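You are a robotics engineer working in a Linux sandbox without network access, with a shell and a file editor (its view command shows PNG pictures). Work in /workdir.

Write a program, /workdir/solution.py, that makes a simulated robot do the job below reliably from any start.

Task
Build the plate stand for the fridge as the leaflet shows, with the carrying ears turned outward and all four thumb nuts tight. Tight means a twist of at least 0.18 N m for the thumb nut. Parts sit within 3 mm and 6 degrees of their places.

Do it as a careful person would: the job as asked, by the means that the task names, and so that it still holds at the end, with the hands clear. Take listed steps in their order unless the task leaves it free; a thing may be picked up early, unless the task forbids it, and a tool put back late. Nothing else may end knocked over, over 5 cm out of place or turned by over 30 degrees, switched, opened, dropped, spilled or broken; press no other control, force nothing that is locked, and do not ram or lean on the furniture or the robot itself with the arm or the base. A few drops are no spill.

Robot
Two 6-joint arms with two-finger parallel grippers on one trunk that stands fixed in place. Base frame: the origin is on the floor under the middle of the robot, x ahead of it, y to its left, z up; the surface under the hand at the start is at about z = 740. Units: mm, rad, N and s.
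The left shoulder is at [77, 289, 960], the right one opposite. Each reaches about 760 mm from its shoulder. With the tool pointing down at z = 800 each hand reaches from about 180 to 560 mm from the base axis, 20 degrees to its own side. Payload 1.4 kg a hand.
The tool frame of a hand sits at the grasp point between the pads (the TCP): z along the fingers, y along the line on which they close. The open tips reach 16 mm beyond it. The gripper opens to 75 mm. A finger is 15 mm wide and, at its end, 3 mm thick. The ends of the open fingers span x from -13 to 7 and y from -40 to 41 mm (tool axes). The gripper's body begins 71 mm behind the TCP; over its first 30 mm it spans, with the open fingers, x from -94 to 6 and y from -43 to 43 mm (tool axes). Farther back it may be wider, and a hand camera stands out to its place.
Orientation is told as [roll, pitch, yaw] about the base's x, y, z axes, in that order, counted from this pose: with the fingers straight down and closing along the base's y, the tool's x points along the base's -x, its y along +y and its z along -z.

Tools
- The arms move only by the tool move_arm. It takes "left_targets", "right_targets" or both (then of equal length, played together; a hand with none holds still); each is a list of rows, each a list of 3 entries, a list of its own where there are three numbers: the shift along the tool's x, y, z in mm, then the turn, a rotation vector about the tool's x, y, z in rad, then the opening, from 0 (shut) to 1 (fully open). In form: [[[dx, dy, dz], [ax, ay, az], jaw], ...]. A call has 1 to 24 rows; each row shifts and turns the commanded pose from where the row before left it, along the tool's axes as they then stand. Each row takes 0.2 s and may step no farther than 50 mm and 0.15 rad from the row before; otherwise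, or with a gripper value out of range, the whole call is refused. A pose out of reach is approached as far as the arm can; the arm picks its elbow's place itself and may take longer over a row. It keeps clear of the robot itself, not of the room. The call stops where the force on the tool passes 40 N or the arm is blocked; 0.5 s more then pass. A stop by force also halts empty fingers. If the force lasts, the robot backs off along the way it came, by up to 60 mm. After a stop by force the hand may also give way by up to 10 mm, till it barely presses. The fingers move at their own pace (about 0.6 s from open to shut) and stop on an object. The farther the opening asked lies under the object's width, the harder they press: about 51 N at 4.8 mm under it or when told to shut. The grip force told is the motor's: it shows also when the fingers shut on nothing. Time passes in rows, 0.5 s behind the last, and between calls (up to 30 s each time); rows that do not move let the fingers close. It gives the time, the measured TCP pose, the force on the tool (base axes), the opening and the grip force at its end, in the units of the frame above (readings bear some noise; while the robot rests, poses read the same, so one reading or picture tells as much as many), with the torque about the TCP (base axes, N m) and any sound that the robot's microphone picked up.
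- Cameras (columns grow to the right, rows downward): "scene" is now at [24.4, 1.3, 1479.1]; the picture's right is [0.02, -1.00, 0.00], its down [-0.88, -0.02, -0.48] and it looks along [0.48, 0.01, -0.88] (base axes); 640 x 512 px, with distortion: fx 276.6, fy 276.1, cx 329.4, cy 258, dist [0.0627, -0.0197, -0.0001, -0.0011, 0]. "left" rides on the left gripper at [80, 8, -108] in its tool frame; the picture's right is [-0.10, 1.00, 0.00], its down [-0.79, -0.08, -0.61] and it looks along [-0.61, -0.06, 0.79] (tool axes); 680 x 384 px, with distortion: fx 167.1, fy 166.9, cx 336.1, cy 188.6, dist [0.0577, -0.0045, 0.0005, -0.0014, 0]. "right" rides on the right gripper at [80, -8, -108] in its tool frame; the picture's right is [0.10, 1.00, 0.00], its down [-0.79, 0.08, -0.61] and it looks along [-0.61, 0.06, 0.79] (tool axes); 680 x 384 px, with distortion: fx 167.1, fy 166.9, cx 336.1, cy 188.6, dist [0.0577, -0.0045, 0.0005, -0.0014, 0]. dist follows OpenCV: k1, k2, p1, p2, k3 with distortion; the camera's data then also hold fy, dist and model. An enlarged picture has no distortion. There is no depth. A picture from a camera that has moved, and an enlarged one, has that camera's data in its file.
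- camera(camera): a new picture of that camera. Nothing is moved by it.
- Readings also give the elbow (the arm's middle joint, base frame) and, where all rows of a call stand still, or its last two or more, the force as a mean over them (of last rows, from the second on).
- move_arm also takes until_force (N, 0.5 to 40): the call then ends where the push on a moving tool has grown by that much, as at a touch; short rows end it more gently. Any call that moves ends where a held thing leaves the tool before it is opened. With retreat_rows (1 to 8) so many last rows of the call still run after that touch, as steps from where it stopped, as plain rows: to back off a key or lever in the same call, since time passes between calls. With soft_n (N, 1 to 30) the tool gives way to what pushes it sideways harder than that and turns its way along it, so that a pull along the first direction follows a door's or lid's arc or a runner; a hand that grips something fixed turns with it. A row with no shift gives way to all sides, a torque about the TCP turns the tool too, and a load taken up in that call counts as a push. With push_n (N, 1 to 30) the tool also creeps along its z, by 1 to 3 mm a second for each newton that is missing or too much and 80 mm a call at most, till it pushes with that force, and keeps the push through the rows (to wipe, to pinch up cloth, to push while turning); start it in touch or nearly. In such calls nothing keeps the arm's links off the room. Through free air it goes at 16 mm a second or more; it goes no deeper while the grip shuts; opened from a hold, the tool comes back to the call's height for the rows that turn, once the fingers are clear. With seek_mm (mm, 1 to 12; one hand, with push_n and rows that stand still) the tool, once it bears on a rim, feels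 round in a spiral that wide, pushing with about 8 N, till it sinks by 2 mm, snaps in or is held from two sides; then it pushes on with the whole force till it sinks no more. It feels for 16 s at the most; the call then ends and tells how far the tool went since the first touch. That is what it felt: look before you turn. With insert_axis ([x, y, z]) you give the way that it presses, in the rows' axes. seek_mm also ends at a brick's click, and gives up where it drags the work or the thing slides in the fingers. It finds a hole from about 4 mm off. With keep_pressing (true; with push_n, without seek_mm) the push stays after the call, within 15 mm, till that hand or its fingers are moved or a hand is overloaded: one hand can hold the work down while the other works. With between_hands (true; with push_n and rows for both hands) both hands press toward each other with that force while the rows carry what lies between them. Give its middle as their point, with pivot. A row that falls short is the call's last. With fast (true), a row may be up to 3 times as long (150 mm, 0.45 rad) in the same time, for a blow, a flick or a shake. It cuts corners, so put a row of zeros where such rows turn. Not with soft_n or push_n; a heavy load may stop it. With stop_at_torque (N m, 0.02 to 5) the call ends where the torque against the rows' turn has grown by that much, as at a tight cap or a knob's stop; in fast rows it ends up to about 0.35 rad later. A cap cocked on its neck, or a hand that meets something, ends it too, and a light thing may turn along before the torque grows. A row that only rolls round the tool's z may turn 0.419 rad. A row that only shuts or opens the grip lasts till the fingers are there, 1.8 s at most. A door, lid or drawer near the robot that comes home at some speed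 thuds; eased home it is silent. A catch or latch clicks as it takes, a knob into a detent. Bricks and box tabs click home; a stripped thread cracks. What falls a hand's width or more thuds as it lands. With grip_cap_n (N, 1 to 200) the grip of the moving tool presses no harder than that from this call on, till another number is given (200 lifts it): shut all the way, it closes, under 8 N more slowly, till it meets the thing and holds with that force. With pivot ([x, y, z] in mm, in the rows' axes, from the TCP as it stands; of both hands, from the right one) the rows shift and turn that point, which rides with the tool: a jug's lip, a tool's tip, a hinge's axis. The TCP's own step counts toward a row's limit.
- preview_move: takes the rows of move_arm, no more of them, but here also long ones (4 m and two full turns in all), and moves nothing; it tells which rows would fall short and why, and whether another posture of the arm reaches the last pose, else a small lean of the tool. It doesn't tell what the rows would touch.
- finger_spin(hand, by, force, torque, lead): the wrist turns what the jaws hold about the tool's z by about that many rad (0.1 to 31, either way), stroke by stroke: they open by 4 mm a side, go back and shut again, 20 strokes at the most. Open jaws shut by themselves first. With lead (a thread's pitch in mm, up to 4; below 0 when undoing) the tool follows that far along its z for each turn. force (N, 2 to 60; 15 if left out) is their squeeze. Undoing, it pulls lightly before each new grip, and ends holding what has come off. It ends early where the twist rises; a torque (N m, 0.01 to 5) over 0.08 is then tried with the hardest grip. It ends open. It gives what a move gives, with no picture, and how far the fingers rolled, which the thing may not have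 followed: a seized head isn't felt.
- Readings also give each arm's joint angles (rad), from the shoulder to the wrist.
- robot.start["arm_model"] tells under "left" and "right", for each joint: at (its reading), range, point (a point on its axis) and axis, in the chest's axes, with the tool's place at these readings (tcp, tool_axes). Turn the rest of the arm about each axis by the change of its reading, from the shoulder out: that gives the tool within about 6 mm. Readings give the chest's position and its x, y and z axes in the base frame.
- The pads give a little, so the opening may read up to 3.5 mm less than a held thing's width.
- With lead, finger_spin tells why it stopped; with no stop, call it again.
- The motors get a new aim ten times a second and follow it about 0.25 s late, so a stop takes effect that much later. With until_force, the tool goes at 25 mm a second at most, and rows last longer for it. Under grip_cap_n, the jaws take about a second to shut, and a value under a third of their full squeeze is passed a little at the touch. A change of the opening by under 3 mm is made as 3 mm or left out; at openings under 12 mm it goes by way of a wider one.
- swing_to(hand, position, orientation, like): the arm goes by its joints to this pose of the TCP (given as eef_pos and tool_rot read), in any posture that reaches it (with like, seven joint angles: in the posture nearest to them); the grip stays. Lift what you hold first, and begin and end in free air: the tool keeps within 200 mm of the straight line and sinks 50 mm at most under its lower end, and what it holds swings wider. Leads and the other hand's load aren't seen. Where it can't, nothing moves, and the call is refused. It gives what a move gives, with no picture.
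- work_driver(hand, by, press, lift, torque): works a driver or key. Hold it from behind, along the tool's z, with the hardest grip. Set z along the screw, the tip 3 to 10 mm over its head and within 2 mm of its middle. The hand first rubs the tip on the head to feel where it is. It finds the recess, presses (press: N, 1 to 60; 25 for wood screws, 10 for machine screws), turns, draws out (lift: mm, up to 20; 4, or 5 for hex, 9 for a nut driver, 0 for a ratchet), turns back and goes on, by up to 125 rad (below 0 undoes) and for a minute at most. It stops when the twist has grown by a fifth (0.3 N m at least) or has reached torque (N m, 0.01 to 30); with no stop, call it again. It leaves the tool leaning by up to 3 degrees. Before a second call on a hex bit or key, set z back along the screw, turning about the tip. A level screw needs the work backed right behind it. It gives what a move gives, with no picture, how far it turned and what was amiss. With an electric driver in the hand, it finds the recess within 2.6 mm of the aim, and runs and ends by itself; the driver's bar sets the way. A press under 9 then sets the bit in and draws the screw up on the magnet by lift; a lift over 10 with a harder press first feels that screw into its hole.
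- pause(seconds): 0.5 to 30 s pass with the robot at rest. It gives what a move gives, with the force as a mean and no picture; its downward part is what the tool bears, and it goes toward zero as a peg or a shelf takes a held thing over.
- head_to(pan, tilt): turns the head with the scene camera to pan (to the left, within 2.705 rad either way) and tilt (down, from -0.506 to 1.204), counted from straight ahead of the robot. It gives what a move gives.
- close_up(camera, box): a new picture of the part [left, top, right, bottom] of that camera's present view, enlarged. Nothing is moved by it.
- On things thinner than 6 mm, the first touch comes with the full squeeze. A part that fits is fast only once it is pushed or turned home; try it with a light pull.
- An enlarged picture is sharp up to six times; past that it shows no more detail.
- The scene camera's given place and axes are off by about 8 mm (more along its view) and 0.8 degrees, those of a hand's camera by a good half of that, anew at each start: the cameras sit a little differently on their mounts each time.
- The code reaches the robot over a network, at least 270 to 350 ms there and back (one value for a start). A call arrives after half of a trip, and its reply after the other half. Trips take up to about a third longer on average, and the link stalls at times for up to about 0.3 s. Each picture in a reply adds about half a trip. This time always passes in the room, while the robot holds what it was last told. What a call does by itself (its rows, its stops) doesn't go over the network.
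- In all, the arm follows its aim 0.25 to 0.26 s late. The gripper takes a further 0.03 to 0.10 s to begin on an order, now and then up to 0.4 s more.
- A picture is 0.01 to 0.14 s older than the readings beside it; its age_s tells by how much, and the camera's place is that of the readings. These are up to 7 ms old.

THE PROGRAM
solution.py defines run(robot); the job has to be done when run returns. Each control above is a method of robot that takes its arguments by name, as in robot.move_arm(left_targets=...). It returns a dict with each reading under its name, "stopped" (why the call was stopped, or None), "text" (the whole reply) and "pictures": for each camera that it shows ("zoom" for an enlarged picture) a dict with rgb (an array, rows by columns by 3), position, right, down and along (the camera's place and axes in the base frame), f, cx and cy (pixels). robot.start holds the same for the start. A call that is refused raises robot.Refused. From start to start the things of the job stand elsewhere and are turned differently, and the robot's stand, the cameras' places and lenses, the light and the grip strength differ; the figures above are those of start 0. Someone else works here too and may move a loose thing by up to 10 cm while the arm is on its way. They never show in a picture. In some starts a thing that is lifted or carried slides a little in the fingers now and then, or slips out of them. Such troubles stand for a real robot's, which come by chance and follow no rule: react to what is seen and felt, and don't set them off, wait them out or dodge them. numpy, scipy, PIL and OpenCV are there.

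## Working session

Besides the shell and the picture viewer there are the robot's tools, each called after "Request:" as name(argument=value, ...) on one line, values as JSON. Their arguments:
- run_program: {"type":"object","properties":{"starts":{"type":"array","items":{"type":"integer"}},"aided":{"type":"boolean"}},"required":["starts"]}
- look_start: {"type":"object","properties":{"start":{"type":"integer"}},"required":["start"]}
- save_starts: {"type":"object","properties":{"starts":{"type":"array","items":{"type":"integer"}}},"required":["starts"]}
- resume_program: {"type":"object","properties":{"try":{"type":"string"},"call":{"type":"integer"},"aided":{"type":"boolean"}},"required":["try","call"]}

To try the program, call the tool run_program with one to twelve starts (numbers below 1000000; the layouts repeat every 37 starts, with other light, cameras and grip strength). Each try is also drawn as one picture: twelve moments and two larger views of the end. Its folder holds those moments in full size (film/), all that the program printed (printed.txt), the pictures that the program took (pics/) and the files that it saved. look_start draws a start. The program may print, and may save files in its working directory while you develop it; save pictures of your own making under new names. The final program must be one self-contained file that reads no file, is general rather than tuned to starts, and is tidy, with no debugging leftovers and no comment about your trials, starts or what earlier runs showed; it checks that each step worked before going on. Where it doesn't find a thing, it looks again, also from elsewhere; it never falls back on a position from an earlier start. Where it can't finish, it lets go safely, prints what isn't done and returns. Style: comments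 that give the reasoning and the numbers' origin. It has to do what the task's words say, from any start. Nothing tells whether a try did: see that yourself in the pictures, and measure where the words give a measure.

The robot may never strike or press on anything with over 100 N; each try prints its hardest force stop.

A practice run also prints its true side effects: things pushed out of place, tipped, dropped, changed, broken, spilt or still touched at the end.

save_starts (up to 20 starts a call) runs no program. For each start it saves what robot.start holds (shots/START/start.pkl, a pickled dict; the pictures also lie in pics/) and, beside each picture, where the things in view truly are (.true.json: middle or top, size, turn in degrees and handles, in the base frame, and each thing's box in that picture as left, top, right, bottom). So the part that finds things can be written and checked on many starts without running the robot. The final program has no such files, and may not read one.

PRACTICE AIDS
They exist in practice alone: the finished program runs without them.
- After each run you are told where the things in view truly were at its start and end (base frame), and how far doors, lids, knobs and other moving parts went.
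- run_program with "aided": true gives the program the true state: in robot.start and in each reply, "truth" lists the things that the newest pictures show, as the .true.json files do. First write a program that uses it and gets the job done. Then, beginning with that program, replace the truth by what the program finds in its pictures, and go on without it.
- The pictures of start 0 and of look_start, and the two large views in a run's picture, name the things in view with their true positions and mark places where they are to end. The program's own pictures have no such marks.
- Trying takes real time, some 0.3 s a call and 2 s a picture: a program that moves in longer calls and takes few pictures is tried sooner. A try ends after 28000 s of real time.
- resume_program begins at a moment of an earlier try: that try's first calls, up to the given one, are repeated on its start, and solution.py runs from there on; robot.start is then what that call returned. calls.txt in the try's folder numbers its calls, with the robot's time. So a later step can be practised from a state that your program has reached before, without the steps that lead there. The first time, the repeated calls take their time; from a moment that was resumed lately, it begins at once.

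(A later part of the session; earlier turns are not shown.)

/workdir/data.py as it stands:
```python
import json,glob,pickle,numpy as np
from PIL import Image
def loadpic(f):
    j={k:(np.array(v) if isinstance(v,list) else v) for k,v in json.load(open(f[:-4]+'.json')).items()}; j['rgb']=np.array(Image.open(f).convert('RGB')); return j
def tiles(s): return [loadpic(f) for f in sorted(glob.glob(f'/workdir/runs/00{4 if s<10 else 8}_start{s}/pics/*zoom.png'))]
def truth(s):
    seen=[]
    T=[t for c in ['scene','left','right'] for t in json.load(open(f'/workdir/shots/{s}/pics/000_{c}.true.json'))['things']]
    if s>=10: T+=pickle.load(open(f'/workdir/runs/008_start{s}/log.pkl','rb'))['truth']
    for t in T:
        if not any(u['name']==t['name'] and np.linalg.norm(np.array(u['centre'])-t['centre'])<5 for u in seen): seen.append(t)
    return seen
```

```bash
cd /workdir; cat p/70_planning.py
```

```text
# ---------------------------------------------------------------------------------- planning

MARGIN = 16.0  # kept from everything on long moves: the arm trails by up to 1 cm, and things are known to 5 mm
SLACK = 0.03  # kept from the joints' ends, so that the commands can lead (rad)
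BACK = 65.0  # a hand looks at a part from this far before it takes it
LIFT = 25.0  # a part goes straight up this far, off its peg or rails, before it is carried
HAND_BOX = np.array([(-94, -70, -150), (104, 70, TIP)])
HAND_BALLS = np.array([(-5, 0, -5, 25), (-25, 0, -45, 42), (-44, 0, -90, 62), (35, 0, -118, 25), (88, 0, -118, 32)])


def apart(A, B):
    """How far the hand's ends are moved from one tool pose to another."""
    return norm(put(A, HAND_BOX) - put(B, HAND_BOX), axis=-1).max(-1)


def hand_points(opening, dense=False):
    """The hand's corners in the tool's frame, the fingers' first; if dense, points between them too."""
    groups = [put(Y, s.corners) for s in FINGER for Y in (shift(y=opening / 2), MIRROR @ shift(y=opening / 2))]
    groups += [s.corners for s in PALM]
    if dense:
        groups = [(a + b) / 2 for g in groups for a, b in itertools.combinations_with_replacement(g, 2)]
    return np.vstack(groups)


def hand_gap(points, opening):
    """How far points in the tool's frame are from the hand, at least."""
    beside = np.column_stack([points[:, 0], abs(points[:, 1]) - opening / 2, points[:, 2]])
    return np.min([(p @ s.planes[:, :3].T + s.planes[:, 3]).max(1)
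                   for p, solids in ((beside, FINGER), (points, PALM)) for s in solids], axis=0)


def arm_balls(frames):
    """Balls (n, 8, 4) that cover forearm and wrist, sized from pictures of the arm."""
    elbow, pitch, wrist, tool = (frame[..., :3, 3] for frame in frames)
    centres = [elbow + s * (pitch - elbow) for s in (0, 0.25, 0.5, 0.75, 1)]
    centres += [(pitch + wrist) / 2, wrist, put(frames[2], [(-10, 0, 60)])[..., 0, :]]
    radii = np.broadcast_to([45, 45, 45, 45, 45, 45, 55, 42], tool.shape[:-1] + (8,))
    return np.concatenate([np.stack(centres, -2), radii[..., None]], -1)


def own_gap(frames):
    """With the wrist bent and rolled far, the camera comes to the hand's own forearm."""
    camera = put(frames[3], PALM[3].corners.mean(0, keepdims=True))
    return norm(camera - arm_balls(frames)[:, 3:5, :3], axis=2).min(1) - 72


def put_balls(T, rows):
    return np.concatenate([put(T, rows[:, :3]), np.broadcast_to(rows[:, 3:], (*T.shape[:-2], len(rows), 1))], -1)


def arms_gap(arms, postures):
    """How far the two arms keep from each other, in postures whose arrays broadcast."""
    a, b = (np.concatenate([arm_balls(frames), put_balls(frames[3], HAND_BALLS)], -2)
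            for frames in (arm.frames(q) for arm, q in zip(arms, postures)))
    a, b = a[..., :, None, :], b[..., None, :, :]
    return (norm(a[..., :3] - b[..., :3], axis=-1) - a[..., 3] - b[..., 3]).min((-1, -2))


def row_of_balls(a, b):
    return np.insert(np.linspace(a, b, int(norm(np.subtract(a, b)) / 12)), 3, 4, axis=1)


JOINT_WEIGHTS = np.array([1, 1, 1, 0.6, 0.5, 0.3])


def leg(a, b):
    """Postures from a (left out) to b, 25 mrad apart at most."""
    return np.linspace(a, b, 2 + int(abs(b - a).max() / 0.025))[1:]


def by_stops(stops, free):
    """The shortest free way from the first posture to the second through any of the others."""
    cost = norm((stops[:, None] - stops) * JOINT_WEIGHTS, axis=2) + 0.25
    checked = set()
    for _ in range(100):
        distance, before = dijkstra(cost, indices=1, return_predecessors=True)
        if np.isinf(distance[0]):
            break
        way = [0]
        while way[-1] != 1:
            way.append(before[way[-1]])
        # The legs at the ends are the likeliest to be blocked.
        for i, j in sorted(set(zip(way, way[1:])) - checked, key=min):
            if not free(leg(stops[i], stops[j])).all():
                cost[i, j] = cost[j, i] = np.inf
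                break
            checked.add((i, j))
        else:
            return stops[way]
    return None


def by_trees(stops, free):
    """A free way from the first posture to the second, by random trees that grow from both till they meet."""
    def grow(tree, target):
        branch = min(tree, key=lambda way: norm((way[-1] - target) * JOINT_WEIGHTS))
        steps = leg(branch[-1], target)
        count = np.r_[free(steps), False].argmin()
        if count:
            tree.append([*branch, steps[count - 1]])
        return count, count == len(steps)

    random, trees = np.random.default_rng(0), [[[end]] for end in stops[:2]]
    for _ in range(1000):
        tree, other = sorted(trees, key=lambda t: len(t) * random.random())
        near = tree[random.integers(len(tree))][-1] if random.random() < 0.8 else random.choice(stops)
        if grow(tree, near + random.normal(size=6) * random.choice((0.04, 0.1, 0.25)) / JOINT_WEIGHTS)[0] \
                and grow(other, tree[-1][-1])[1]:
            rough = trees[0][-1] + trees[1][-1][-2::-1]
            way, k = rough[:1], 0
            while k < len(rough) - 1:
                k = next((j for j in range(len(rough) - 1, k + 1, -1) if free(leg(rough[k], rough[j])).all()), k + 1)
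                way.append(rough[k])
            return np.array(way)
    return None


class Room:
    """All that an arm has to keep clear of: the furniture, some things, and perhaps the other arm."""

    def __init__(self, chart, things, other=None, posture=None):
        self.chart = chart
        small = [balls(*thing) for thing in things] + [row_of_balls((153, -420, 889), (153, 420, 889))]
        if chart.leaflet is not None:
            small += [row_of_balls((x, y, TABLE), (x + LEAN * CARD, y, TABLE + CARD)) for x, y in chart.leaflet]
        # The head's mast and the shoulders, with room for the distance that the robot keeps from itself.
        self.large = np.array([(0, 0, z, 70) for z in range(920, 1400, 70)] + [(60, y, 950, 70) for y in (300, -300)])
        if other is not None:
            frames = other.frames(other.q if posture is None else posture)
            small.append(np.insert(put(frames[3], hand_points(other.opening, True)), 3, 4 if posture is None else 0, axis=1))
            self.large = np.vstack([self.large, arm_balls(frames)])
        self.small = np.vstack(small)
        self.tree = cKDTree(self.small[:, :3])

    def furniture_gap(self, points):
        """How far points are from the robot's plate, the leaflet and what stands beside the table."""
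        x, y, z = np.moveaxis(points, -1, 0)
        low, high = self.chart.sides
        gap = np.maximum(PLATE.lo - points, points - PLATE.hi).max(-1)
        # Beyond the table's sides there may be a wall, or someone else's things.
        gap = np.minimum(gap, np.minimum(y - low, high - y) + 15)
        if self.chart.leaflet is not None:
            (x0, y0), (x1, y1) = self.chart.leaflet
            before = x0 + (x1 - x0) * (y - y0) / (y1 - y0) + LEAN * (z - TABLE) - x
            gap = np.minimum(gap, np.max([before, y0 - y, y - y1, z - TABLE - CARD], axis=0))
        return np.minimum(gap, (norm(points[..., None, :] - self.large[:, :3], axis=-1) - self.large[:, 3]).min(-1))

    def ball_gap(self, rows, floor=True):
        """How far balls (n, k, 4) keep from everything, for each n."""
        centres, radii = rows[..., :3], rows[..., 3]
        distance, nearest = self.tree.query(centres, k=3)
        gap = np.minimum((distance - self.small[nearest, 3]).min(-1), self.furniture_gap(centres))
        if floor:
            gap = np.minimum(gap, centres[..., 2] - self.chart.height(centres))
        return (gap - radii).min(-1)

    def clearance(self, arm, q, opening, load=None, dig=0.0):
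        """How far the arm in postures q (n, 6) keeps from everything, up to 30 mm; -99 out of reach.

        The fingertips may come `dig` mm nearer to the floor than that.
        """
        out = np.full(len(q), -99.0)
        valid = arm.slack(q) > SLACK
        if not valid.any():
            return out
        frames = arm.frames(q[valid])
        T, body, corners = frames[3], arm_balls(frames), hand_points(opening)
        points = put(T, corners)
        floor = points[..., 2] - self.chart.height(points) + dig * (corners[:, 2] > -11)
        gap = np.minimum(np.minimum(floor, self.furniture_gap(points)).min(1), self.ball_gap(body[:, 2:])).clip(None, 30)
        gap[own_gap(frames) < 0] = -99
        near = self.small[cKDTree(T[:, :3, 3]).query(self.small[:, :3])[0] < 210]
        local = put(inv(T), near[:, :3])
        n, m = np.nonzero(((local > HAND_BOX[0] - 35) & (local < HAND_BOX[1] + 35)).all(2) & (gap > -5)[:, None])
        np.minimum.at(gap, n, hand_gap(local[n, m], opening) - near[m, 3])
        if load is not None:
            gap = np.minimum(gap, self.ball_gap(put_balls(T, load)))
        out[valid] = gap
        return out

    def route(self, arm, goal):
        """Postures that lead to the goal posture by a free way; None if there is none."""
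        opening, load = max(arm.opening, arm.jaw), arm.load
        ends = np.array([arm.q, goal])
        poses, gaps = arm.frames(ends)[3], self.clearance(arm, ends, opening, load)
        stops = [np.r_[end[0], 0, 1.2, 0.5, np.pi / 2, roll] for end in ends for roll in (0, *ends[:, 5])]
        for T in poses:
            outward = np.r_[unit(T[:2, 3] - (60, 300 * arm.sign)), 0]
            for up, inward, pitch in itertools.product((30, 65, 105, 150, 200, 260), (0, 60, 140, -60), (0, 0.5)):
                via = twist(np.r_[0, 0, 0, pitch * np.cross(outward, UP)]) @ T
                via[:3, 3] = T[:3, 3] + up * UP - inward * outward
                stops.append(arm.solve(via))
            stops += [arm.solve(T @ shift(z=-back)) for back in (30, 70)]

        for search_way, margin, widening in ((by_stops, MARGIN, 0.2), (by_stops, MARGIN, 0.06),
                                             (by_trees, MARGIN, 0.1), (by_trees, 0.6 * MARGIN, 0.03)):
            def free(q):
                # Next to its ends a way may be as tight as they are.
                gone = apart(arm.frames(np.nan_to_num(q))[3][:, None], poses)
                needed = np.minimum(margin, (gaps.clip(-20) - 2.5 + widening * gone).min(1))
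                return self.clearance(arm, q, opening, load) >= needed

            way = search_way(np.vstack([ends, np.array(stops)[free(np.array(stops))]]), free)
            if way is not None:
                return way[1:]
        return None

    def access(self, arm, T, width, spare=7.0):
        """What it costs to bring the hand, open by `spare` mm a side, to each of the tool poses T,
        and the poses from which to do it: straight back along the fingers, or straight up."""
        cost, before = np.full(len(T), np.inf), T.copy()
        q, opening = arm.solve(T), width + 2 * spare
        gap = self.clearance(arm, q, opening, dig=9)
        index = np.flatnonzero(gap > 0)
        gap = np.minimum(gap[index], self.clearance(arm, q[index], width + spare / 2, dig=9) + 2)
        for extra, direction in ((0, -T[index, :3, 2]), (0.3, UP)):
            way = np.repeat(T[None, index], 4, 0)
            way[..., :3, 3] += np.array([0.15, 0.35, 0.65, 1])[:, None, None] * BACK * direction
            postures = arm.solve(way)
            gaps = self.clearance(arm, postures.reshape(-1, 6), opening, dig=9).reshape(4, -1)
            least = np.minimum(gap, np.minimum(gaps[:3].min(0), gaps[3] - 5))
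            reach = np.minimum(arm.slack(postures[3]), arm.slack(q[index]))
            total = np.where(least > 0, extra + (np.maximum(8 - least, 0) / 3) ** 2 + 1.5 * ramp(reach, 0.25, 0) ** 2, np.inf)
            better = total < cost[index]
            cost[index[better]], before[index[better]] = total[better], way[3, better]
        return cost, before


class Choice:
    """For one arm and each grip of a kind: the least cost, and the tool's poses that go with it."""

    def __init__(self, cost, **poses):
        """The arguments have a first axis of alternatives; the best of them is kept."""
        best, grips = cost.argmin(0), np.arange(cost.shape[1])
        self.cost = cost[best, grips]
        self.poses = {name: value[best, grips] for name, value in poses.items()}

    def __getitem__(self, g):
        return {name: value[g] for name, value in self.poses.items()}


def takes(room, arm, part, grips, letting_go=False, failed=(), tried=()):
    """How an arm can take a resting part by each of the grips, or let go of one that it has put there.

    Tool poses like those that have `failed` are avoided. The more have been `tried` for a
    look, the more one like the last is preferred.
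    """
    X = np.repeat((part.X @ part.kind.same)[:, None], len(grips), 1)
    T = X @ np.array([grip.release @ grip.held if letting_go else grip.pose for grip in grips])
    cost, before = np.full(T.shape[:2], np.inf), T.copy()
    lifted = arm.slack(arm.solve(shift(z=LIFT) @ T)) > SLACK
    for width in {grip.width for grip in grips}:
        which = lifted & (T[..., 2, 2] < 0.1) & [grip.width == width for grip in grips]
        cost[which], before[which] = room.access(arm, T[which], width)
    # Rails and pegs on the mats show as clutter; a fingertip shouldn't land on any.
    for g, grip in enumerate(grips):
        tips = put(T[:, g], [(x, y * (grip.width / 2 + d), TIP) for x in (-6, 6) for y in (1, -1) for d in (2, 9)])
        cost[:, g] += 3 * (room.chart.read(room.chart.clutter, tips) & (tips[..., 2] < TABLE + 2 * MAT)).mean(1)
        cost[:, g] += grip.cost * (not letting_go)
    for pose in failed:
        cost += 4 * ramp(apart(T, pose), 60, 10)
    if tried:
        cost += 1.5 * len(tried) ** 2 * ramp(apart(T, tried[-1]), 10, 40)
    return Choice(cost, part=X, tool=T, before=before)


def fits(room, arm, kind, stand, place, grips):
    """How an arm can bring a part to its place in the stand. `room` has the stand in it.

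    Besides the poses it tells how high over its place the part is clear of all, and from what
    height it has to slide down the rod by itself because the hand can go no lower.
    """
    upright = kind.same[kind.same[:, 2, 2] > 0]
    X = np.repeat((stand @ place @ upright)[:, None], len(grips), 1)
    T = X @ np.array([grip.held for grip in grips])
    cost, before, (clear, drop) = np.full(T.shape[:2], np.inf), T.copy(), np.zeros((2, *T.shape[:2]))
    top = ROD_TOP - place[2, 3]
    lifts = np.r_[np.arange(0, top, 12), top + 10, top + MARGIN + 6]
    for g, grip in enumerate(grips):
        twin = next(k for k, other in enumerate(grips) if other.width == grip.width and (other.held == grip.held).all())
        if twin < g:
            for table in (cost, T, before, clear, drop):
                table[:, g] = table[:, twin]
        if twin < g or not grip.final:
            continue
        q = arm.solve(np.array([shift(z=lift) for lift in lifts])[:, None] @ T[:, g])
        reach = arm.slack(q)
        turns = np.flatnonzero(reach[len(lifts) // 2 if kind is RING else -2] > SLACK)
        if kind is NUT:  # the wrist has to roll a quarter turn on from there
            rolled = [arm.slack(arm.solve(T[turns, g] @ turn(2, roll))) for roll in (0.5, 1.0, 1.6)]
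            turns = turns[np.min(rolled, axis=0) > SLACK]
        if not len(turns):
            continue
        gaps = room.clearance(arm, q[:, turns].reshape(-1, 6), grip.width + 8).reshape(len(lifts), -1)
        for k, s in enumerate(turns):
            free = np.flatnonzero(gaps[:, k] > -99)
            high = free[-1] if len(free) else 0
            blocked = np.flatnonzero(gaps[:high + 1, k] < (0.5 if kind in (RING, NUT, EAR) else 3))
            low = blocked[-1] + 1 if len(blocked) else 0
            # Only a sleeve may slide, once it is well on its rod, and less far than would make it thud.
            if low == 0 or (kind in (SHORT, LONG) and low <= high and lifts[low] <= min(top - 25, 75)):
                clear[s, g], drop[s, g] = lifts[high], lifts[low]
                cost[s, g] = (lifts[low] / 40) ** 2 + 2 * ramp(reach[low:high + 1, s].min(), 0.25, 0) ** 2 \
                    + (max(8 - gaps[low + 1:high + 1, k].min(initial=8), 0) / 3) ** 2
        if kind is not NUT:  # which the hand leaves the way it came
            possible = np.flatnonzero(np.isfinite(cost[:, g]))
            T[possible, g, 2, 3] += drop[possible, g]
            leave, before[possible, g] = room.access(arm, T[possible, g], grip.width, spare=4)
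            cost[possible, g] += 0.3 * leave
    return Choice(cost, part=X, tool=T, before=before, clear=clear, drop=drop)


def rolling(arm, X, start, end, step, sink=0.0):
    """Postures that turn a hand clockwise about a nut at X, from one angle to another, as it sinks by so many mm."""
    shares = eased(abs(end - start) / step)
    path = arm.solve(np.array([shift(z=-s * sink) @ X @ turn(2, -start - s * (end - start)) @ NUT.grips[0].held for s in shares]))
    if np.isnan(path).any():
        raise Trouble(f"the {arm.side} hand can't turn the nut")
    return path


def stroke(arm, X):
    """The clockwise angles between which a hand can turn about a nut at X, 3 rad at most and as far from its limits as can be."""
    angles = np.arange(-3.2, 3.21, 0.1)
    q = arm.solve(X @ turn(2, -angles) @ NUT.grips[0].held)
    here = abs(angles).argmin()
    room = np.where(own_gap(arm.frames(np.nan_to_num(q))) > 0, arm.slack(q), -1)
    ends = [(i, j) for i in range(here + 1) for j in range(here + 1, min(i + 31, len(angles)))]
    i, j = max(ends, key=lambda e: (e[1] - e[0]) * ramp(room[e[0]:e[1] + 1].min(), 0, 0.12) + room[e[0]:e[1] + 1].min())
    return angles[i], angles[j]


def on_level_ground(chart, points):
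    """For rows of points: 0 if all lie on the bare table, MAT if all on a clear piece of mat, else NaN."""
    table = morph(chart.table & (1 - chart.mats), cv2.MORPH_ERODE, 5, 5)
    mat = morph(chart.mats & (1 - chart.clutter), cv2.MORPH_ERODE, 7, 7)
    return np.where(chart.read(table, points).all(-1), 0, np.where(chart.read(mat, points).all(-1), MAT, np.nan))


def spots(room, kind, count):
    """Roomy, level places where a part can be put down the right way up, well spread over the table."""
    yaws = around(1) if kind.round else around(12)[:12 // len(kind.same)]
    X = np.array([shift(x, y, TABLE) @ turn(2, yaw) for x in range(220, 560, 20) for y in range(-480, 500, 20) for yaw in yaws])
    core = balls(kind.body, np.eye(4))
    X[:, 2, 3] += on_level_ground(room.chart, put(X, np.vstack([core[:, :3], kind.corners[::3]])))
    X = X[np.isfinite(X[:, 2, 3])]
    gap = room.ball_gap(put_balls(X, core), floor=False)
    X, gap = X[gap > 20], gap[gap > 20]
    # Near the middle both arms reach it.
    appeal, out = np.minimum(gap, 70) - 0.15 * norm(X[:, :2, 3] - (380, 0), axis=1), []
    while len(out) < count and (appeal > -np.inf).any():
        out.append(Part(kind, X[appeal.argmax()]))
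        away = norm(put(X, kind.holes) - put(out[-1].X, kind.holes), axis=-1).max(-1)
        appeal = np.where(away < 50, -np.inf, appeal - 30 * ramp(away, 200, 50))
    return out


class Onward:
    """What it costs to bring a part from a hand to any of its open places, for each arm and grip."""

    STOP = 3.0  # for putting it down and taking it anew
    HAND_OVER = 9.0  # for passing it to the other hand in the air
    EASY = 4.0  # a way that costs less than this is taken without looking further

    def __init__(self, room, arms, kind, stand, places):
        self.room, self.arms, self.kind, self.stops = room, arms, kind, None
        self.cost = {arm: np.min([fits(room, arm, kind, stand, place, kind.grips).cost for place in places], axis=0) for arm in arms}

    def allow_stops(self, more):
        """Lets it be put down on the way, twice at most, or handed over; `stops` gets the places with the cost from there."""
        if self.stops is None:
            places = more + spots(self.room, self.kind, 10)
            down, up = ([{arm: takes(self.room, arm, place, self.kind.grips, letting_go).cost for arm in self.arms}
                         for place in places] for letting_go in (True, False))
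            for _ in range(2):
                rest = [self.STOP + min((take[arm] + self.cost[arm]).min() for arm in self.arms) for take in up]
                self.cost = {arm: np.min([cost, *(d[arm] + r for d, r in zip(down, rest))], axis=0) for arm, cost in self.cost.items()}
            self.stops = [(place, r) for place, r in zip(places, rest) if np.isfinite(r)]
            self.in_one_hand = self.cost
            self.cost = {arm: np.minimum(self.cost[arm], self.HAND_OVER + self.cost[arm.rig.other(arm)].min()) for arm in self.arms}


def meeting(chart, things, giver, onward):
    """Where in the air one hand can pass its part to the other, for which each grip costs `onward`.

    Tells the part's pose there, the taking grip, and the taker's pose in the part's frame.
    """
    taker, kind = giver.rig.other(giver), giver.part.kind
    turns = np.tile(np.eye(4), (1500, 1, 1))
    turns[:, :3, :3] = Rotation.random(len(turns), random_state=0).as_matrix()
    X = np.concatenate([shift(x, y, z) @ turns @ shift(*-kind.middle) for x in (330, 430) for y in (-70, 0, 70) for z in (1010, 1090)])

    def reach(arm, T):
        return np.minimum(arm.slack(arm.solve(T)), arm.slack(arm.solve(T @ shift(z=-BACK))))

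    ease = reach(giver, X @ giver.hold)
    X, ease, options = X[ease > 0.12], ease[ease > 0.12], []
    for g in onward.argsort()[:24]:
        grip = kind.grips[g]
        for hold in kind.same @ grip.pose:
            # Each hand has to be clear of the other, with the open one anywhere on its way in or out.
            gap = min(hand_gap(put(inv(a) @ b @ shift(z=-back), hand_points(wide + 10, True)), narrow).min() for back in (0, 12, 30)
                      for a, b, narrow, wide in ((giver.hold, hold, giver.grip.width, grip.width), (hold, giver.hold, grip.width, giver.grip.width)))
            if gap > 4 and np.isfinite(onward[g]):
                both = np.minimum(ease, reach(taker, X @ hold))
                options += [(onward[g] + grip.cost + 3 * ramp(gap, 12, 4) + 4 * ramp(both[k], 0.5, 0), X[k], grip, hold)
                            for k in np.argsort(-both)[:8] if both[k] > 0.12]
    for _, pose, grip, hold in sorted(options, key=lambda option: option[0])[:200]:
        qa, qb = (arm.solve(pose @ h @ np.array([np.eye(4), shift(z=-BACK)])) for arm, h in ((giver, giver.hold), (taker, hold)))
        room = Room(chart, things)
        if min(room.clearance(giver, qa, FULL, giver.load).min(), room.clearance(taker, qb, FULL).min()) > MARGIN + 5 \
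                and Room(chart, [], giver, qa[0]).clearance(taker, qb, grip.width + 10).min() > 2:
            return pose, grip, hold
    raise Trouble(f"the {kind.name} can't be passed from hand to hand")


def can_take(room, arms, part):
    return any(np.isfinite(takes(room, arm, part, part.kind.grips).cost).any() for arm in arms)


def viewpoints(room, arm, target, distance):
    """Free postures from which a hand's camera has the target 17 degrees off the fingers' way,
    which is clear of them, and the tool's poses in these."""
    eye = arm.rig.cal.mounts[arm.side][:3, 3] + distance * np.array([-np.sin(0.3), 0, np.cos(0.3)])
    T = shift(*target) @ np.array([turn(2, yaw) @ turn(1, -pitch) @ turn(2, roll) @ DOWN @ shift(*-eye)
                                   for yaw in around(18) for pitch in (0, 0.3, 0.6, 0.9) for roll in (0, 0.8, -0.8)])
    q = arm.solve(T)
    free = (arm.slack(q) > 0.15) & (T[:, 0, 3] > 205) & (room.clearance(arm, q, FULL) > MARGIN + 10)
    return q[free], T[free]


def overreach(arms, X):
    """For stands at X: how far the worst rod's end lies beyond where a hand can turn a nut, fingers straight down."""
    rods, radii, beyond = put(X, [(*rod, 0) for rod in RODS]), np.arange(320.0, 420.0), []
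    for arm in arms:
        shoulder = np.array([60, 300 * arm.sign, 0])
        T = np.array([shift(*shoulder) @ shift(r, 0, TABLE + ROD_TOP + 5) for r in radii]) @ NUT.grips[0].held
        beyond.append(norm((rods - shoulder)[..., :2], axis=-1) - radii[arm.slack(arm.solve(T)) > 0.05].max(initial=320))
    return np.min(beyond, axis=0).max(-1)


def stand_goals(chart, parts, arms, here):
    """Better places for the stand, on the bare table: the best first, each with the parts in its way."""
    X = np.array([shift(x, y, TABLE) @ turn(2, yaw_of(here) + yaw) for x in range(280, 440, 10)
                  for y in range(-140, 150, 10) for yaw in np.radians(np.arange(-100, 101, 10))])
    rim = np.array([(x, y, 0) for x in np.linspace(-135, 135, 10) for y in np.linspace(-75, 75, 6)])
    X = X[(on_level_ground(chart, put(X, rim)) == 0) & (overreach(arms, X) < overreach(arms, here) - 15)]
    gaps = np.full((len(X), len(parts) + 1), 99.0)
    for k, part in enumerate(parts):
        core = balls(*part.thing)
        gaps[:, k] = (norm(np.maximum(abs(put(inv(X), core[:, :3])[..., :2]) - (135, 75), 0), axis=-1) - core[:, 3]).min(1)
    far, near = overreach(arms, X), put(X, [(*rod, 0) for rod in RODS])[..., 0].min(1)
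    cost = (np.maximum(far + 40, 0) / 40) ** 2 + 10 * (far > 0) + (np.maximum(260 - near, 0) / 20) ** 2 \
        + (ramp(gaps, 60, 8) ** 2 + 4 * (gaps < 8)).sum(1)
    while np.isfinite(cost).any():
        best = cost.argmin()
        yield X[best], [part for part, gap in zip(parts, gaps[best]) if gap < 8]
        cost[norm(put(X, rim[[0, -1]]) - put(X[best], rim[[0, -1]]), axis=-1).max(-1) < 35] = np.inf


def carried(here, goal, lift, shares):
    """The stand's poses, lifted, on the way to the goal."""
    yaw = yaw_of(inv(here) @ goal)
    return np.array([shift(*(s * (goal - here)[:3, 3] + lift * UP)) @ here @ turn(2, s * yaw) for s in shares])


def carry_plan(chart, loose, group, arms, here, goal):
    """How both hands, on two rods that lie diagonally, carry the stand `group` to the goal: the lift,
    and for each arm its tool's poses in the stand's frame (holding, before, after). None if they can't."""
    room, core = Room(chart, loose), np.vstack([balls(body, Y) for body, Y in group])
    # Low over the table, else over the flat parts, else over the standing sleeves.
    lift = next((h for h in (18, 45, 100) if room.ball_gap(put_balls(carried(here, goal, h, np.linspace(0, 1, 19)), core)).min() > 12), None)
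    if lift is None:
        return None
    way = np.array([here, *carried(here, goal, lift, np.linspace(0, 1, 7)), goal])
    rooms = [Room(chart, loose + [(body, X @ Y) for body, Y in group]) for X in (here, goal)]
    filled = max(put(Y, body[0].corners)[:, 2].max() for body, Y in group)
    grips = [(turn(2, yaw) @ Grip((0, 0, z), 8, pitch).pose, (pitch / 60) ** 2 + z / 100) for yaw in around(24)
             for z in (ROD_TOP - 45, ROD_TOP - 9) if z > filled + 6 for pitch in (0, 20, 35, 50, 65)]

    def best_holds(arm, rod):
        G, cost = shift(*rod) @ np.array([G for G, _ in grips]), np.array([c for _, c in grips])
        q = arm.solve(way[:, None] @ G)
        reach = arm.slack(q).min(0)
        cost = cost + 3 * ramp(reach, 0.3, 0) ** 2
        keep = [k for k in cost.argsort() if reach[k] > 0.08][:40]
        G, cost, q = G[keep], cost[keep], q[:, keep]
        cost[room.clearance(arm, q.reshape(-1, 6), 8).reshape(q.shape[:2]).min(0) < MARGIN] = np.inf
        (start, before), (end, after) = (r.access(arm, X @ G, 8) for r, X in zip(rooms, (here, goal)))
        cost += 0.3 * (start + end)
        keep = np.isfinite(cost)
        poses = np.stack([G, inv(here) @ before, inv(goal) @ after], 1)
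        return cost[keep], np.concatenate([q, arm.solve(np.array([before, after]))])[:, keep], poses[keep]

    best = np.inf, None
    for rod, opposite in zip(RODS, RODS[::-1]):
        (cost_a, qa, poses_a), (cost_b, qb, poses_b) = best_holds(arms[0], rod), best_holds(arms[1], opposite)
        if len(cost_a) and len(cost_b):
            # All along the way, and while either hand comes or goes with the other one holding on.
            last = len(way) - 1
            pairs = [(k, k) for k in range(len(way))] + [(0, -2), (-2, 0), (last, -1), (-1, last)]
            gap = np.min([arms_gap(arms, (qa[i, :, None], qb[j, None])) for i, j in pairs], axis=0)
            cost = np.where(gap > 25, cost_a[:, None] + cost_b + 2 * ramp(gap, 70, 25), np.inf)
            i, j = np.unravel_index(cost.argmin(), cost.shape)
            if cost[i, j] < best[0]:
                best = cost[i, j], (lift, dict(zip(arms, (poses_a[i], poses_b[j]))))
    return best[1]
```

```bash
cd /workdir; cat p/60_arms.py; cat dev.py; cat devrun.py
```

```text
# -------------------------------------------------------------------------------------- arms

FULL = 75.0  # the gripper's widest opening


class Trouble(Exception):
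    """A step didn't work. The job looks at the table again and goes on from what it sees."""


# A picture that shows too little can also make a fit fail in its arithmetic.
SETBACKS = (Trouble, ValueError, IndexError, cv2.error)


def read_pose(state, side):
    T = shift(*state[side + "_eef_pos"])
    T[:3, :3] = Rotation.from_euler("xyz", state[side + "_tool_rot"]).as_matrix() @ DOWN[:3, :3]
    return T


def eased(count):
    """Shares of a way for rows that start and end gently."""
    steps = np.r_[0.5, np.ones(max(0, int(np.ceil(count - 1.2)))), 0.5, 0.2]
    return np.cumsum(steps) / steps.sum()


class Arm:
    """One arm. Its postures are true joint angles: the readings plus the calibration's offsets.

    Friction lets a joint follow only when its command leads by some 10 mrad, and its weight makes
    it sag. So each command is set ahead by both, as learnt from where moves end. Since the joints
    stick and slip, the tool still ends about a millimetre off.
    """

    FRICTION = np.array([0.0055, 0.012, 0.012, 0.012, 0.010, 0.010])
    FINE = np.array([0.0005, 0.0005, 0.0005, 0.001, 0.001, 0.001])  # 0.2 mm at the tool

    def __init__(self, rig, side):
        self.rig, self.side, self.sign = rig, side, SIDES[side]
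        self.friction, self.sag, self.way = self.FRICTION.copy(), np.zeros(6), np.ones(6)
        self.aim, self.in_step = self.read, False  # the command, and whether it is exactly known
        self.jaw = FULL
        self.part = self.grip = self.hold = None  # what it holds, by which Grip, and the tool's pose in it
        self.way_out = None  # where the tool has to go, straight, before it is free to travel

    @property
    def read(self):
        # The pose is told more finely than the joints.
        q = np.delete(self.rig.state[self.side + "_joint angles"], 2)
        fine = inverse(self.sign, read_pose(self.rig.state, self.side))
        return fine if (abs(fine - q) < 0.005).all() else q

    @property
    def offsets(self):
        return self.rig.cal.part(self.side, 1)

    @property
    def q(self):
        return self.read + self.offsets

    @property
    def pose(self):
        return self.rig.cal.tool(self.side, self.read)

    @property
    def opening(self):
        return self.rig.state[self.side + "_opening"]

    @property
    def torque(self):
        """About the vertical, as it resists a clockwise turn (N m)."""
        return self.rig.state[self.side + "_wrist_torque"][2]

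    @property
    def load(self):
        """What it holds, as balls in the tool's frame."""
        return None if self.part is None else balls(self.part.kind.body, inv(self.hold))

    def solve(self, T):
        return inverse(self.sign, inv(self.rig.cal.foot(self.side)) @ T)

    def slack(self, q):
        return slack(q - self.offsets)

    def frames(self, q):
        foot = self.rig.cal.foot(self.side)
        return [foot @ frame for frame in links(self.sign, q)]

    def line(self, T, step=15.0):
        """Postures that take the tool straight to T, at most `step` mm a row."""
        here = self.pose
        way = untwist(inv(here) @ T)
        path = self.solve(np.array([here @ twist(s * way) for s in eased(max(norm(way[:3]), 200 * norm(way[3:])) / step)]))
        if np.isnan(path).any():
            raise Trouble(f"the {self.side} hand's way is out of reach")
        return path

    def sweep(self, postures):
        """Rows through the postures by the joints, at most 40 mm or 0.13 rad each."""
        path = []
        for a, b in zip([self.q, *postures], postures):
            T = forward(self.sign, a + np.linspace(0, 1, 9)[:, None] * (b - a))
            steps = np.array([untwist(step) for step in inv(T[:-1]) @ T[1:]])
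            count = 8 * max(norm(steps[:, :3], axis=1).max() / 40, norm(steps[:, 3:], axis=1).max() / 0.13)
            path.extend(a + eased(count)[:, None] * (b - a))

    def commands(self, path):
        """Commands for a path, each joint ahead by its lag; and which joints end it in a good slide."""
        out, at, run = [self.aim], self.read, np.zeros(6)
        for q in path - self.offsets:
            moving = abs(q - at) > self.FINE
            way = np.where(moving, np.sign(q - at), self.way)
            run = run * (way == self.way) + moving * abs(q - at)
            at, self.way = np.where(moving, q, at), way
            out.append(np.where(moving, q + self.sag + way * self.friction, out[-1]).clip(LOW, HIGH))
        return np.array(out), run > 0.01

    def has_strayed(self):
        """In free air, whether it lies farther from its command than friction allows."""
        return (abs(self.aim - self.read - self.sag) > self.friction + 0.012).any()

    def learn(self, sliding):
        surprise = sliding * np.clip(self.aim - self.read - self.sag - self.way * self.friction, -0.008, 0.008)
        self.sag += 0.35 * surprise
        self.friction += 0.08 * self.way * surprise


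class Rig:
    """The robot: its arms, its cameras and their calibration."""

    def __init__(self, robot):
        self.robot, self.state = robot, dict(robot.start)
        self.lenses = robot.start["pictures"]
        self.cal = Calibration({side: inv(read_pose(self.state, side)) @ frame_of(self.lenses[side]) for side in SIDES}, None)
        self.whites = {name: table_colour(picture["rgb"]) for name, picture in self.lenses.items()}
        self.arms = [Arm(self, side) for side in SIDES]

    def other(self, arm):
        return self.arms[arm is self.arms[0]]

    def call(self, tool, **arguments):
        try:
            reply = getattr(self.robot, tool)(**arguments)
        except self.robot.Refused as refusal:
            raise Trouble(f"a call was refused: {refusal}") from refusal
        self.state.update(reply)
        return reply

    def get_in_step(self, arm):
        """Rows count from the last command. Where that isn't known, one absolute move sets it."""
        if not arm.in_step:
            aim = arm.read + arm.sag
            T = forward(arm.sign, aim)
            # If it is refused, the learnt lags make up for the difference till the next try.
            with contextlib.suppress(Trouble):
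                self.call("swing_to", hand=arm.side, position=T[:3, 3].tolist(), like=np.insert(aim, 2, 0).tolist(),
                          orientation=Rotation.from_matrix((T @ DOWN)[:3, :3]).as_euler("xyz").tolist())
                arm.aim, arm.in_step = aim, True

    def send(self, commands, jaws=None, **options):
        """Plays joint commands {arm: (n, 6)}, the present one first, as rows of move_arm.

        `jaws` are the openings on the way to each further command, if they change.
        """
        # Long steps are cut up, alike for both arms, to keep under 50 mm and 0.15 rad a row (if fast, 3 times that).
        pieces, stride = 1, 3 if options.get("fast") else 1
        for arm, c in commands.items():
            T = forward(arm.sign, c)
            steps = np.array([untwist(step) for step in inv(T[:-1]) @ T[1:]])
            pieces = np.maximum(pieces, np.maximum(norm(steps[:, :3], axis=1) / 47, norm(steps[:, 3:], axis=1) / 0.145) / stride)
        marks = np.r_[0, np.concatenate([i + np.arange(1, n + 1) / n for i, n in enumerate(np.ceil(pieces))])]
        commands = {arm: np.column_stack([np.interp(marks, range(len(c)), j) for j in c.T]) for arm, c in commands.items()}
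        for first in range(0, len(marks) - 1, 24):
            for arm, c in commands.items():
                T = forward(arm.sign, c[first:first + 25])
                options[arm.side + "_targets"] = rows = []
                for x, mark in zip(map(untwist, inv(T[:-1]) @ T[1:]), marks[first:]):
                    if jaws is not None:
                        arm.jaw = float(jaws[min(int(mark), len(jaws) - 1)])
                    rows.append([x[:3].tolist(), x[3:].tolist(), arm.jaw / FULL])
            stopped = self.call("move_arm", **options)["stopped"]
            for arm, c in commands.items():
                arm.aim, arm.in_step = (arm.read, False) if stopped else (c[first:first + 25][-1], arm.in_step)
            if stopped:
                raise Trouble(f"a move was stopped: {stopped}")

    def follow(self, paths, free=False, **options):
        """Moves arms along paths {arm: postures} of equal length; `free` says that they end in free air."""
        plans = {arm: arm.commands(path) for arm, path in paths.items()}
        self.send({arm: np.vstack([c, c[-1]]) for arm, (c, _) in plans.items()}, **options)
        for arm, (_, sliding) in plans.items():
            if free and arm.has_strayed():
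                # The robot has changed a row, to keep clear of itself; the next rows would count from elsewhere.
                arm.in_step = False
                self.get_in_step(arm)
                self.follow({arm: arm.sweep(paths[arm][-1:])})
            else:
                arm.learn(sliding & free)

    def set_jaws(self, openings, squeeze=200):
        for arm, opening in openings.items():
            arm.jaw = float(np.clip(opening, 0, FULL))
        self.send({arm: np.array([arm.aim] * 2) for arm in openings}, grip_cap_n=squeeze)

    def overview(self):
        """The table in three enlarged pictures of the head camera: x from 145 to 800, y to 700 either way."""
        lens = self.lenses["scene"]
        tiles = []
        for middle in (-0.56, 0, 0.56):
            box = lens["f"] * np.array([middle - 0.42, -0.27, middle + 0.42, 0.402]) + [lens["cx"], lens["cy"]] * 2
            tiles.append(self.snap("scene", box))
        if self.cal.head is None:
            self.cal.head = frame_of(tiles[0])
        return mosaic(tiles)

    def scene_view(self, picture):
        hands = [thing for arm in self.arms for thing in hand_at(arm.pose, arm.opening)]
        return View(picture, self.cal.camera("scene"), self.whites["scene"], [([PLATE], np.eye(4)), *hands])

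    def snap(self, camera, box):
        """An enlarged picture of a box, which is pushed inside the camera's view if need be."""
        size = np.array(self.lenses[camera]["rgb"].shape[1::-1])
        extent = np.minimum(np.subtract(box[2:], box[:2]), size)
        corner = np.clip(box[:2], 0, size - extent)
        return self.call("close_up", camera=camera, box=np.r_[corner, corner + extent].round(2).tolist())["pictures"]["zoom"]

    def hand_view(self, arm, picture):
        return View(picture, self.cal.camera(arm.side, arm.read), self.whites[arm.side], hand_at(arm.pose, arm.opening))

    def look(self, arm, points, narrowest=150):
        """An enlarged view, from a hand's camera, of as many of the points as it can show."""
        lens = self.lenses[arm.side]
        size = np.array(lens["rgb"].shape[1::-1])
        local = put(inv(self.cal.camera(arm.side, arm.read)), points)
        flat = (local[:, :2] / np.maximum(local[:, 2:], 10)).clip(-1.05, 1.05)
        half = max(narrowest / 2, ((np.ptp(flat, axis=0) * lens["f"] / 2 + 8) * size[0] / size).max()) * size / size[0]
        middle = (flat.min(0) + flat.max(0)) / 2
        middle = middle * (1 + lens["dist"][0] * middle @ middle) * lens["f"] + [lens["cx"], lens["cy"]]
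        return self.hand_view(arm, self.snap(arm.side, np.r_[middle - half, middle + half]))


import glob,time,pickle,sys,re
for _f in sorted(glob.glob('/workdir/p/[1-9]*.py')): exec(compile(open(_f).read(),_f,'exec'))
from data import *
np.set_printoptions(precision=2,suppress=True,linewidth=170)
def draw(v,things,im=None,col=(0,255,0),others=(),k=1):
    if im is None: im=cv2.resize(v.rgb,None,fx=k,fy=k,interpolation=cv2.INTER_CUBIC)[...,::-1].copy()
    for u in v.outline(things,others,gap=3)[1]: cv2.circle(im,tuple(np.round((u+.5)*k-.5).astype(int)),0 if k==1 else 1,col,-1)
    return im
def grid(ims,cols,f,scale=1):
    h=max(i.shape[0] for i in ims);w=max(i.shape[1] for i in ims); M=np.zeros((h*((len(ims)+cols-1)//cols),w*cols,3),np.uint8)
    for n,i in enumerate(ims): M[n//cols*h:n//cols*h+i.shape[0],n%cols*w:n%cols*w+i.shape[1]]=i
    cv2.imwrite(f,M if scale==1 else cv2.resize(M,None,fx=scale,fy=scale,interpolation=cv2.INTER_AREA))
def frames(run,pat):
    """(call, picture file, line) for logged lines"""
    calls=[l.split() for l in open(f'runs/{run}/calls.txt')]; shots=[int(c[0]) for c in calls if c[-1]=='close_up']
    files=dict(zip(shots,sorted(glob.glob(f'runs/{run}/pics/*zoom.png'))))
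    for l in open(f'runs/{run}/log.txt'):
        m=re.match(r'\[(\d+) t\d+\]\s*'+pat,l)
        if m: yield int(m[1]),files[int(m[1])],l
KINDS={k.name:k for k in [STAND,*KIT]}
class U(pickle.Unpickler):
    def persistent_load(s,i): return None if i=='robot' else globals()[i[6:]] if i.startswith('class ') else KINDS[i]
    def find_class(s,m,n): return globals()[n] if 'run_path' in m else super().find_class(m,n)
def loadjob(f): return U(open(f,'rb')).load()
def dumped(run,*names):
    files=sorted(glob.glob(f'runs/{run}/pics/*zoom.png')); f=open(f'runs/{run}/frames.pkl','rb')
    while True:
        try: d=pickle.load(f)
        except EOFError: return
        if d['name'] in names: d['file']=files[d['pic']-1]; d['things']=[(KINDS[k],X) for k,X in d['things']]; yield d
import json
def loadpic(f):
    d=json.load(open(f[:-4]+'.json')); d['rgb']=cv2.imread(f)[...,::-1].copy(); return d
def viewof(d,white=np.zeros(3),screens=()): return View(loadpic(d['file']),d['camera'],white,screens)


# ======================= development wrapper
import os, re, pickle, time, traceback, glob
np.set_printoptions(precision=2, suppress=True, linewidth=200)
LOG = open("log.txt", "a", buffering=1)
FRAMES = open("frames.pkl", "ab")
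os.makedirs("ov", exist_ok=True); os.makedirs("st", exist_ok=True)
DEV = dict(calls=0, pics=0, view=None, t=0, truth=[], depth=0, fits=[])
def log(*a): print(f"[{DEV['calls']} t{DEV['t']:.0f}]" + " " * DEV["depth"], *a, file=LOG)
class Spy:
    def __init__(s, r): s.r = r; s.start = r.start; s.Refused = r.Refused
    def __getattr__(s, n):
        def f(**k):
            DEV["calls"] += 1
            if DEV["calls"] > DEV.get("cap", 1e9): raise RuntimeError("cap")
            try: r = getattr(s.r, n)(**k)
            except s.Refused as e: log("REFUSED", n, e); raise
            DEV["t"] = r.get("time", DEV["t"])
            if r.get("truth"): DEV["truth"] = r["truth"]
            DEV["text"] = r.get("text", "")
            if n == "close_up": DEV["pics"] += 1
            if r.get("stopped") or n in ("finger_spin",) or re.search("sound|hear|thud|crack|click", r.get("text", "")) or "seek_mm" in k: log("TEXT", n, re.sub(r"(left|right)_(joint|elbow|tool_rot).*\n|chest.*\n|head pan.*", "", r["text"]).replace("\n", " | ")[:900])
            return r
        return f
_vi = View.__init__
def _view_init(s, *a, **k): _vi(s, *a, **k); DEV["view"] = s; DEV["fits"] = []
View.__init__ = _view_init
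_vf = View.fit
def _view_fit(s, *a, **k): f = _vf(s, *a, **k); DEV["fits"].append(f.good); return f
View.fit = _view_fit
def overlay(name, things, others=(), **more):
    v = DEV["view"]; bodies = {id(k.body): k.name for k in [STAND, *KIT]}
    pickle.dump(dict(name=name, call=DEV["calls"], pic=DEV["pics"], camera=v.camera, screens=[X for _, X in v.screens], truth=DEV["truth"], things=[(bodies[id(b)], X) for b, X in things], **more), FRAMES); FRAMES.flush()
    v = DEV["view"]; im = v.rgb[..., ::-1].copy()
    for t in things:
        for u in v.outline([t], [o for o in [*things, *others] if o is not t], gap=4)[1]: cv2.circle(im, tuple(np.round(u).astype(int)), 0, (0, 0, 255), -1)
    cv2.imwrite(f"ov/{DEV['calls']:04d}_{name}.jpg", im, [1, 92])
TN = {"base": "plate stand base", "ring": "plate ring", "bar": "plate bar", "ear": "carrying ear"}
def vs_truth(kind, X):
    c = put(X, (0, 0, 96)) if kind is STAND else kind.centre(X)
    T = [t for t in DEV["truth"] if t["name"] == TN.get(kind.name, kind.name)]
    if not T: return ""
    t = min(T, key=lambda t: norm(c - t["centre"]))
    return f"err {c - t['centre']} tilt {t.get('tilt')} dyaw {(np.degrees(yaw_of(X)) - t['yaw'] + 45) % 90 - 45:.1f}"
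def true_miss(kind, stand, X):
    """estimated minus true place of a part relative to the stand"""
    out = []
    for name, c in ((TN.get(kind.name, kind.name), kind.centre(stand @ X)), (TN["base"], put(stand, (0, 0, 96)))):
        T = [t for t in DEV["truth"] if t["name"] == name]
        if not T: return ""
        t = min(T, key=lambda t: norm(c - t["centre"])); out.append((c - t["centre"], t))
    return f"BIAS {stand[:3, :3].T @ (out[0][0] - out[1][0])} truetilt {out[0][1].get('tilt')}"
def wrap(cls, name, after=None, before=None):
    f = getattr(cls, name)
    def g(s, *a, **k):
        if before: before(s, *a, **k)
        DEV["depth"] += 1
        try: r = f(s, *a, **k)
        except SETBACKS as e:
            if not hasattr(e, "told"):
                if not isinstance(e, Trouble): log("TROUBLE ARITH", traceback.format_exc())
                e.told = 1; log("TROUBLE in", name, e, np.array(DEV["fits"][-6:]))
                if name.startswith("see"): overlay("bad_" + name, [])
            raise
        finally: DEV["depth"] -= 1
        if after:
            try: after(s, r, *a, **k)
            except Exception: log("devfail", traceback.format_exc())
        return r
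    setattr(cls, name, g)
def x6(T): x = untwist(T); return np.r_[x[:3], np.degrees(x[3:])]
def force(arm): return np.array(arm.rig.state[arm.side + "_contact_force"])
def a_stand(s, r, arm, view=None, also=()):
    log("stand", arm.side, np.array(DEV["fits"][-3:]), "local", x6(inv(s.cal.stand()) @ r), vs_truth(STAND, r))
    overlay("stand", [(b, r @ Y) for b, Y in s.group] + s.in_hand(arm))
    if arm.part:
        X = inv(r) @ arm.pose @ inv(arm.hold); h = put(X, arm.part.kind.holes)
        rods = np.array(RODS + [(0, 0)]); log("  holes off", np.array([p[:2] - rods[norm(rods - p[:2], axis=1).argmin()] for p in h]).ravel(), "z", h[:, 2], "tilt %.1f" % np.degrees(min(tilt_of(X), np.pi - tilt_of(X))), true_miss(arm.part.kind, r, X))
wrap(Job, "see_stand", a_stand)
def a_hold(s, r, arm):
    log("hold", arm.side, "%.1f good %.2f n %d" % (arm.opening, r.good, r.count), "vs grip", x6(inv(arm.grip.held) @ arm.hold), vs_truth(arm.part.kind, arm.pose @ inv(arm.hold))); overlay("hold", s.in_hand(arm), tool=arm.pose, prior=DEV["prior"], opening=arm.opening)
wrap(Job, "see_hold", a_hold, lambda s, arm: DEV.update(prior=arm.hold))
def b_part(s, arm, part): DEV["was"] = part.centre
def a_part(s, r, arm, part):
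    log("part", part.kind.name, part.centre, "moved", part.centre - DEV["was"], "tilt %.0f" % np.degrees(tilt_of(part.X)), "%.2f" % max(DEV["fits"][-4:]), vs_truth(part.kind, part.X)); overlay("part", s.loose())
wrap(Job, "see_part", a_part, b_part)
def a_survey(s, r, *a):
    log("survey", s.cal.stand()[:2, 3], "%.0f" % np.degrees(yaw_of(s.cal.stand())), vs_truth(STAND, s.cal.stand()), [(p.kind.name[:2], *map(int, p.centre), int(np.degrees(tilt_of(p.X))), round(p.good, 2)) for p in s.parts]); overlay("survey", s.stand_things() + s.loose())
wrap(Job, "survey", a_survey)
def a_closer(s, r, target): log("CLOSER", target, [(p.kind.name[:2], *map(int, p.centre), int(np.degrees(tilt_of(p.X))), round(p.good, 2)) for p in s.parts if p.close]); overlay("closer", s.stand_things() + s.loose())
wrap(Job, "look_closer", a_closer)
def a_feel(s, r, arm, X, radius): log("feel", radius, "off", (put(arm.pose @ inv(arm.hold), arm.part.kind.holes) - put(X, arm.part.kind.holes)).ravel(), "F", force(arm))
wrap(Job, "feel_down", a_feel)
def _view_fit2(s, *a, **k): f = _view_fit(s, *a, **k); DEV["fit"] = f; return f
View.fit = _view_fit2
def a_seated(s, r, arm, kind, Y):
    f = DEV["fit"]; log("SEATED" if r else "SEATED NOT", kind.name, "good %.2f n %d" % (f.good, f.count), x6(inv(s.cal.stand() @ Y) @ f.X), vs_truth(kind, s.cal.stand() @ Y)); overlay("seated", s.stand_things() + [(kind.body, f.X)])
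wrap(Job, "see_seat", a_seated)
wrap(Job, "straight", lambda s, r, arm, T, *a, **k: log("straight", T[:3, 3], "off", (arm.pose - T)[:3, 3], "%.1f deg" % np.degrees(angle_between(T, arm.pose)), "F", force(arm)))
wrap(Job, "travel", lambda s, r, arm, T, *a, **k: log("travel", arm.side, T[:3, 3], "off", (arm.pose - T)[:3, 3]))
wrap(Job, "calibrate", lambda s, r, arm: log("cal", arm.side, (s.cal.x[Calibration.ARM[arm.side]:][:18].reshape(3, 6) * [1, 1, 1, 57, 57, 57]).ravel()))
for n in ("carry_stand", "seat", "put_down", "set_aside", "screw", "let_go", "recover", "hunt", "hand_over"):
    if hasattr(Job, n): wrap(Job, n, None, lambda s, *a, n=n, **k: log(n.upper()))
wrap(Job, "pick", lambda s, r, arm, *a: log("picked pitch %.0f" % np.degrees(tilt_of(arm.hold @ DOWN))), lambda s, arm, part, *a: log("PICK", arm.side, part.kind.name, part.centre))
wrap(Arm, "has_strayed", lambda s, r: r and log("TEXT STRAYED", s.side, (s.aim - s.read - s.sag) * 1000, s.read, re.sub(r"(left|right)_(joint|elbow|tool_rot|wrist|opening|gripper).*\n|chest.*\n|head pan.*", "", DEV["text"]).replace("\n", " | ")[:500]))
def a_nut(s, r, arm, X): log("nut", "%.2f" % max(DEV["fits"])); overlay("nut", [(NUT.body, r)])
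wrap(Job, "see_nut", a_nut)
wrap(Job, "tighten", lambda s, r, arm, X, *a: log("TEXT TIGHTEN most %.2f at %.2f" % r, put(inv(s.cal.stand()), X[:3, 3])))
wrap(Job, "turn_nut", lambda s, r, arm, X, at, start, end, sq: log("turn %.2f-%.2f" % (start, end), sq, "z %.1f" % (X[2, 3] - TABLE), "tq %.2f" % arm.torque, force(arm), arm.opening))
wrap(Job, "give_up", None, lambda s, e: log("TROUBLE GIVE UP", e))
for n in ("survey", "choose", "make_available", "bring_stand_near", "screw_anew", "begin"): wrap(Job, n)
KINDS = {k.name: k for k in [STAND, *KIT]}
class P(pickle.Pickler):
    def persistent_id(s, o):
        if isinstance(o, Kind): return o.name
        if isinstance(o, Spy): return "robot"
        if isinstance(o, type) and o.__name__ in globals() and o.__module__ == Job.__module__: return "class " + o.__name__
def save_state(s, *a, **k):
    log("STATE saved; cpu %.0f" % time.process_time()); P(open(f"st/{DEV['calls']}.pkl", "wb")).dump(s)
wrap(Job, "advance", None, save_state)
RESUME = None
def run(robot):
    spy = Spy(robot)
    if "experiment" in globals(): experiment(int(os.getcwd().split("start")[-1]))
    try:
        if RESUME:
            class U(pickle.Unpickler):
                def persistent_load(s, i): return spy if i == "robot" else globals()[i[6:]] if i.startswith("class ") else KINDS[i]
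            job = U(open(RESUME, "rb")).load(); DEV["calls"] = int(os.path.basename(RESUME)[:-4]); job.assemble()
        else:
            Job(spy).build()
    except Exception:
        log(traceback.format_exc()); print(traceback.format_exc()[-600:])
    log("END cpu %.0f" % time.process_time(), DEV["pics"], "pics")
```

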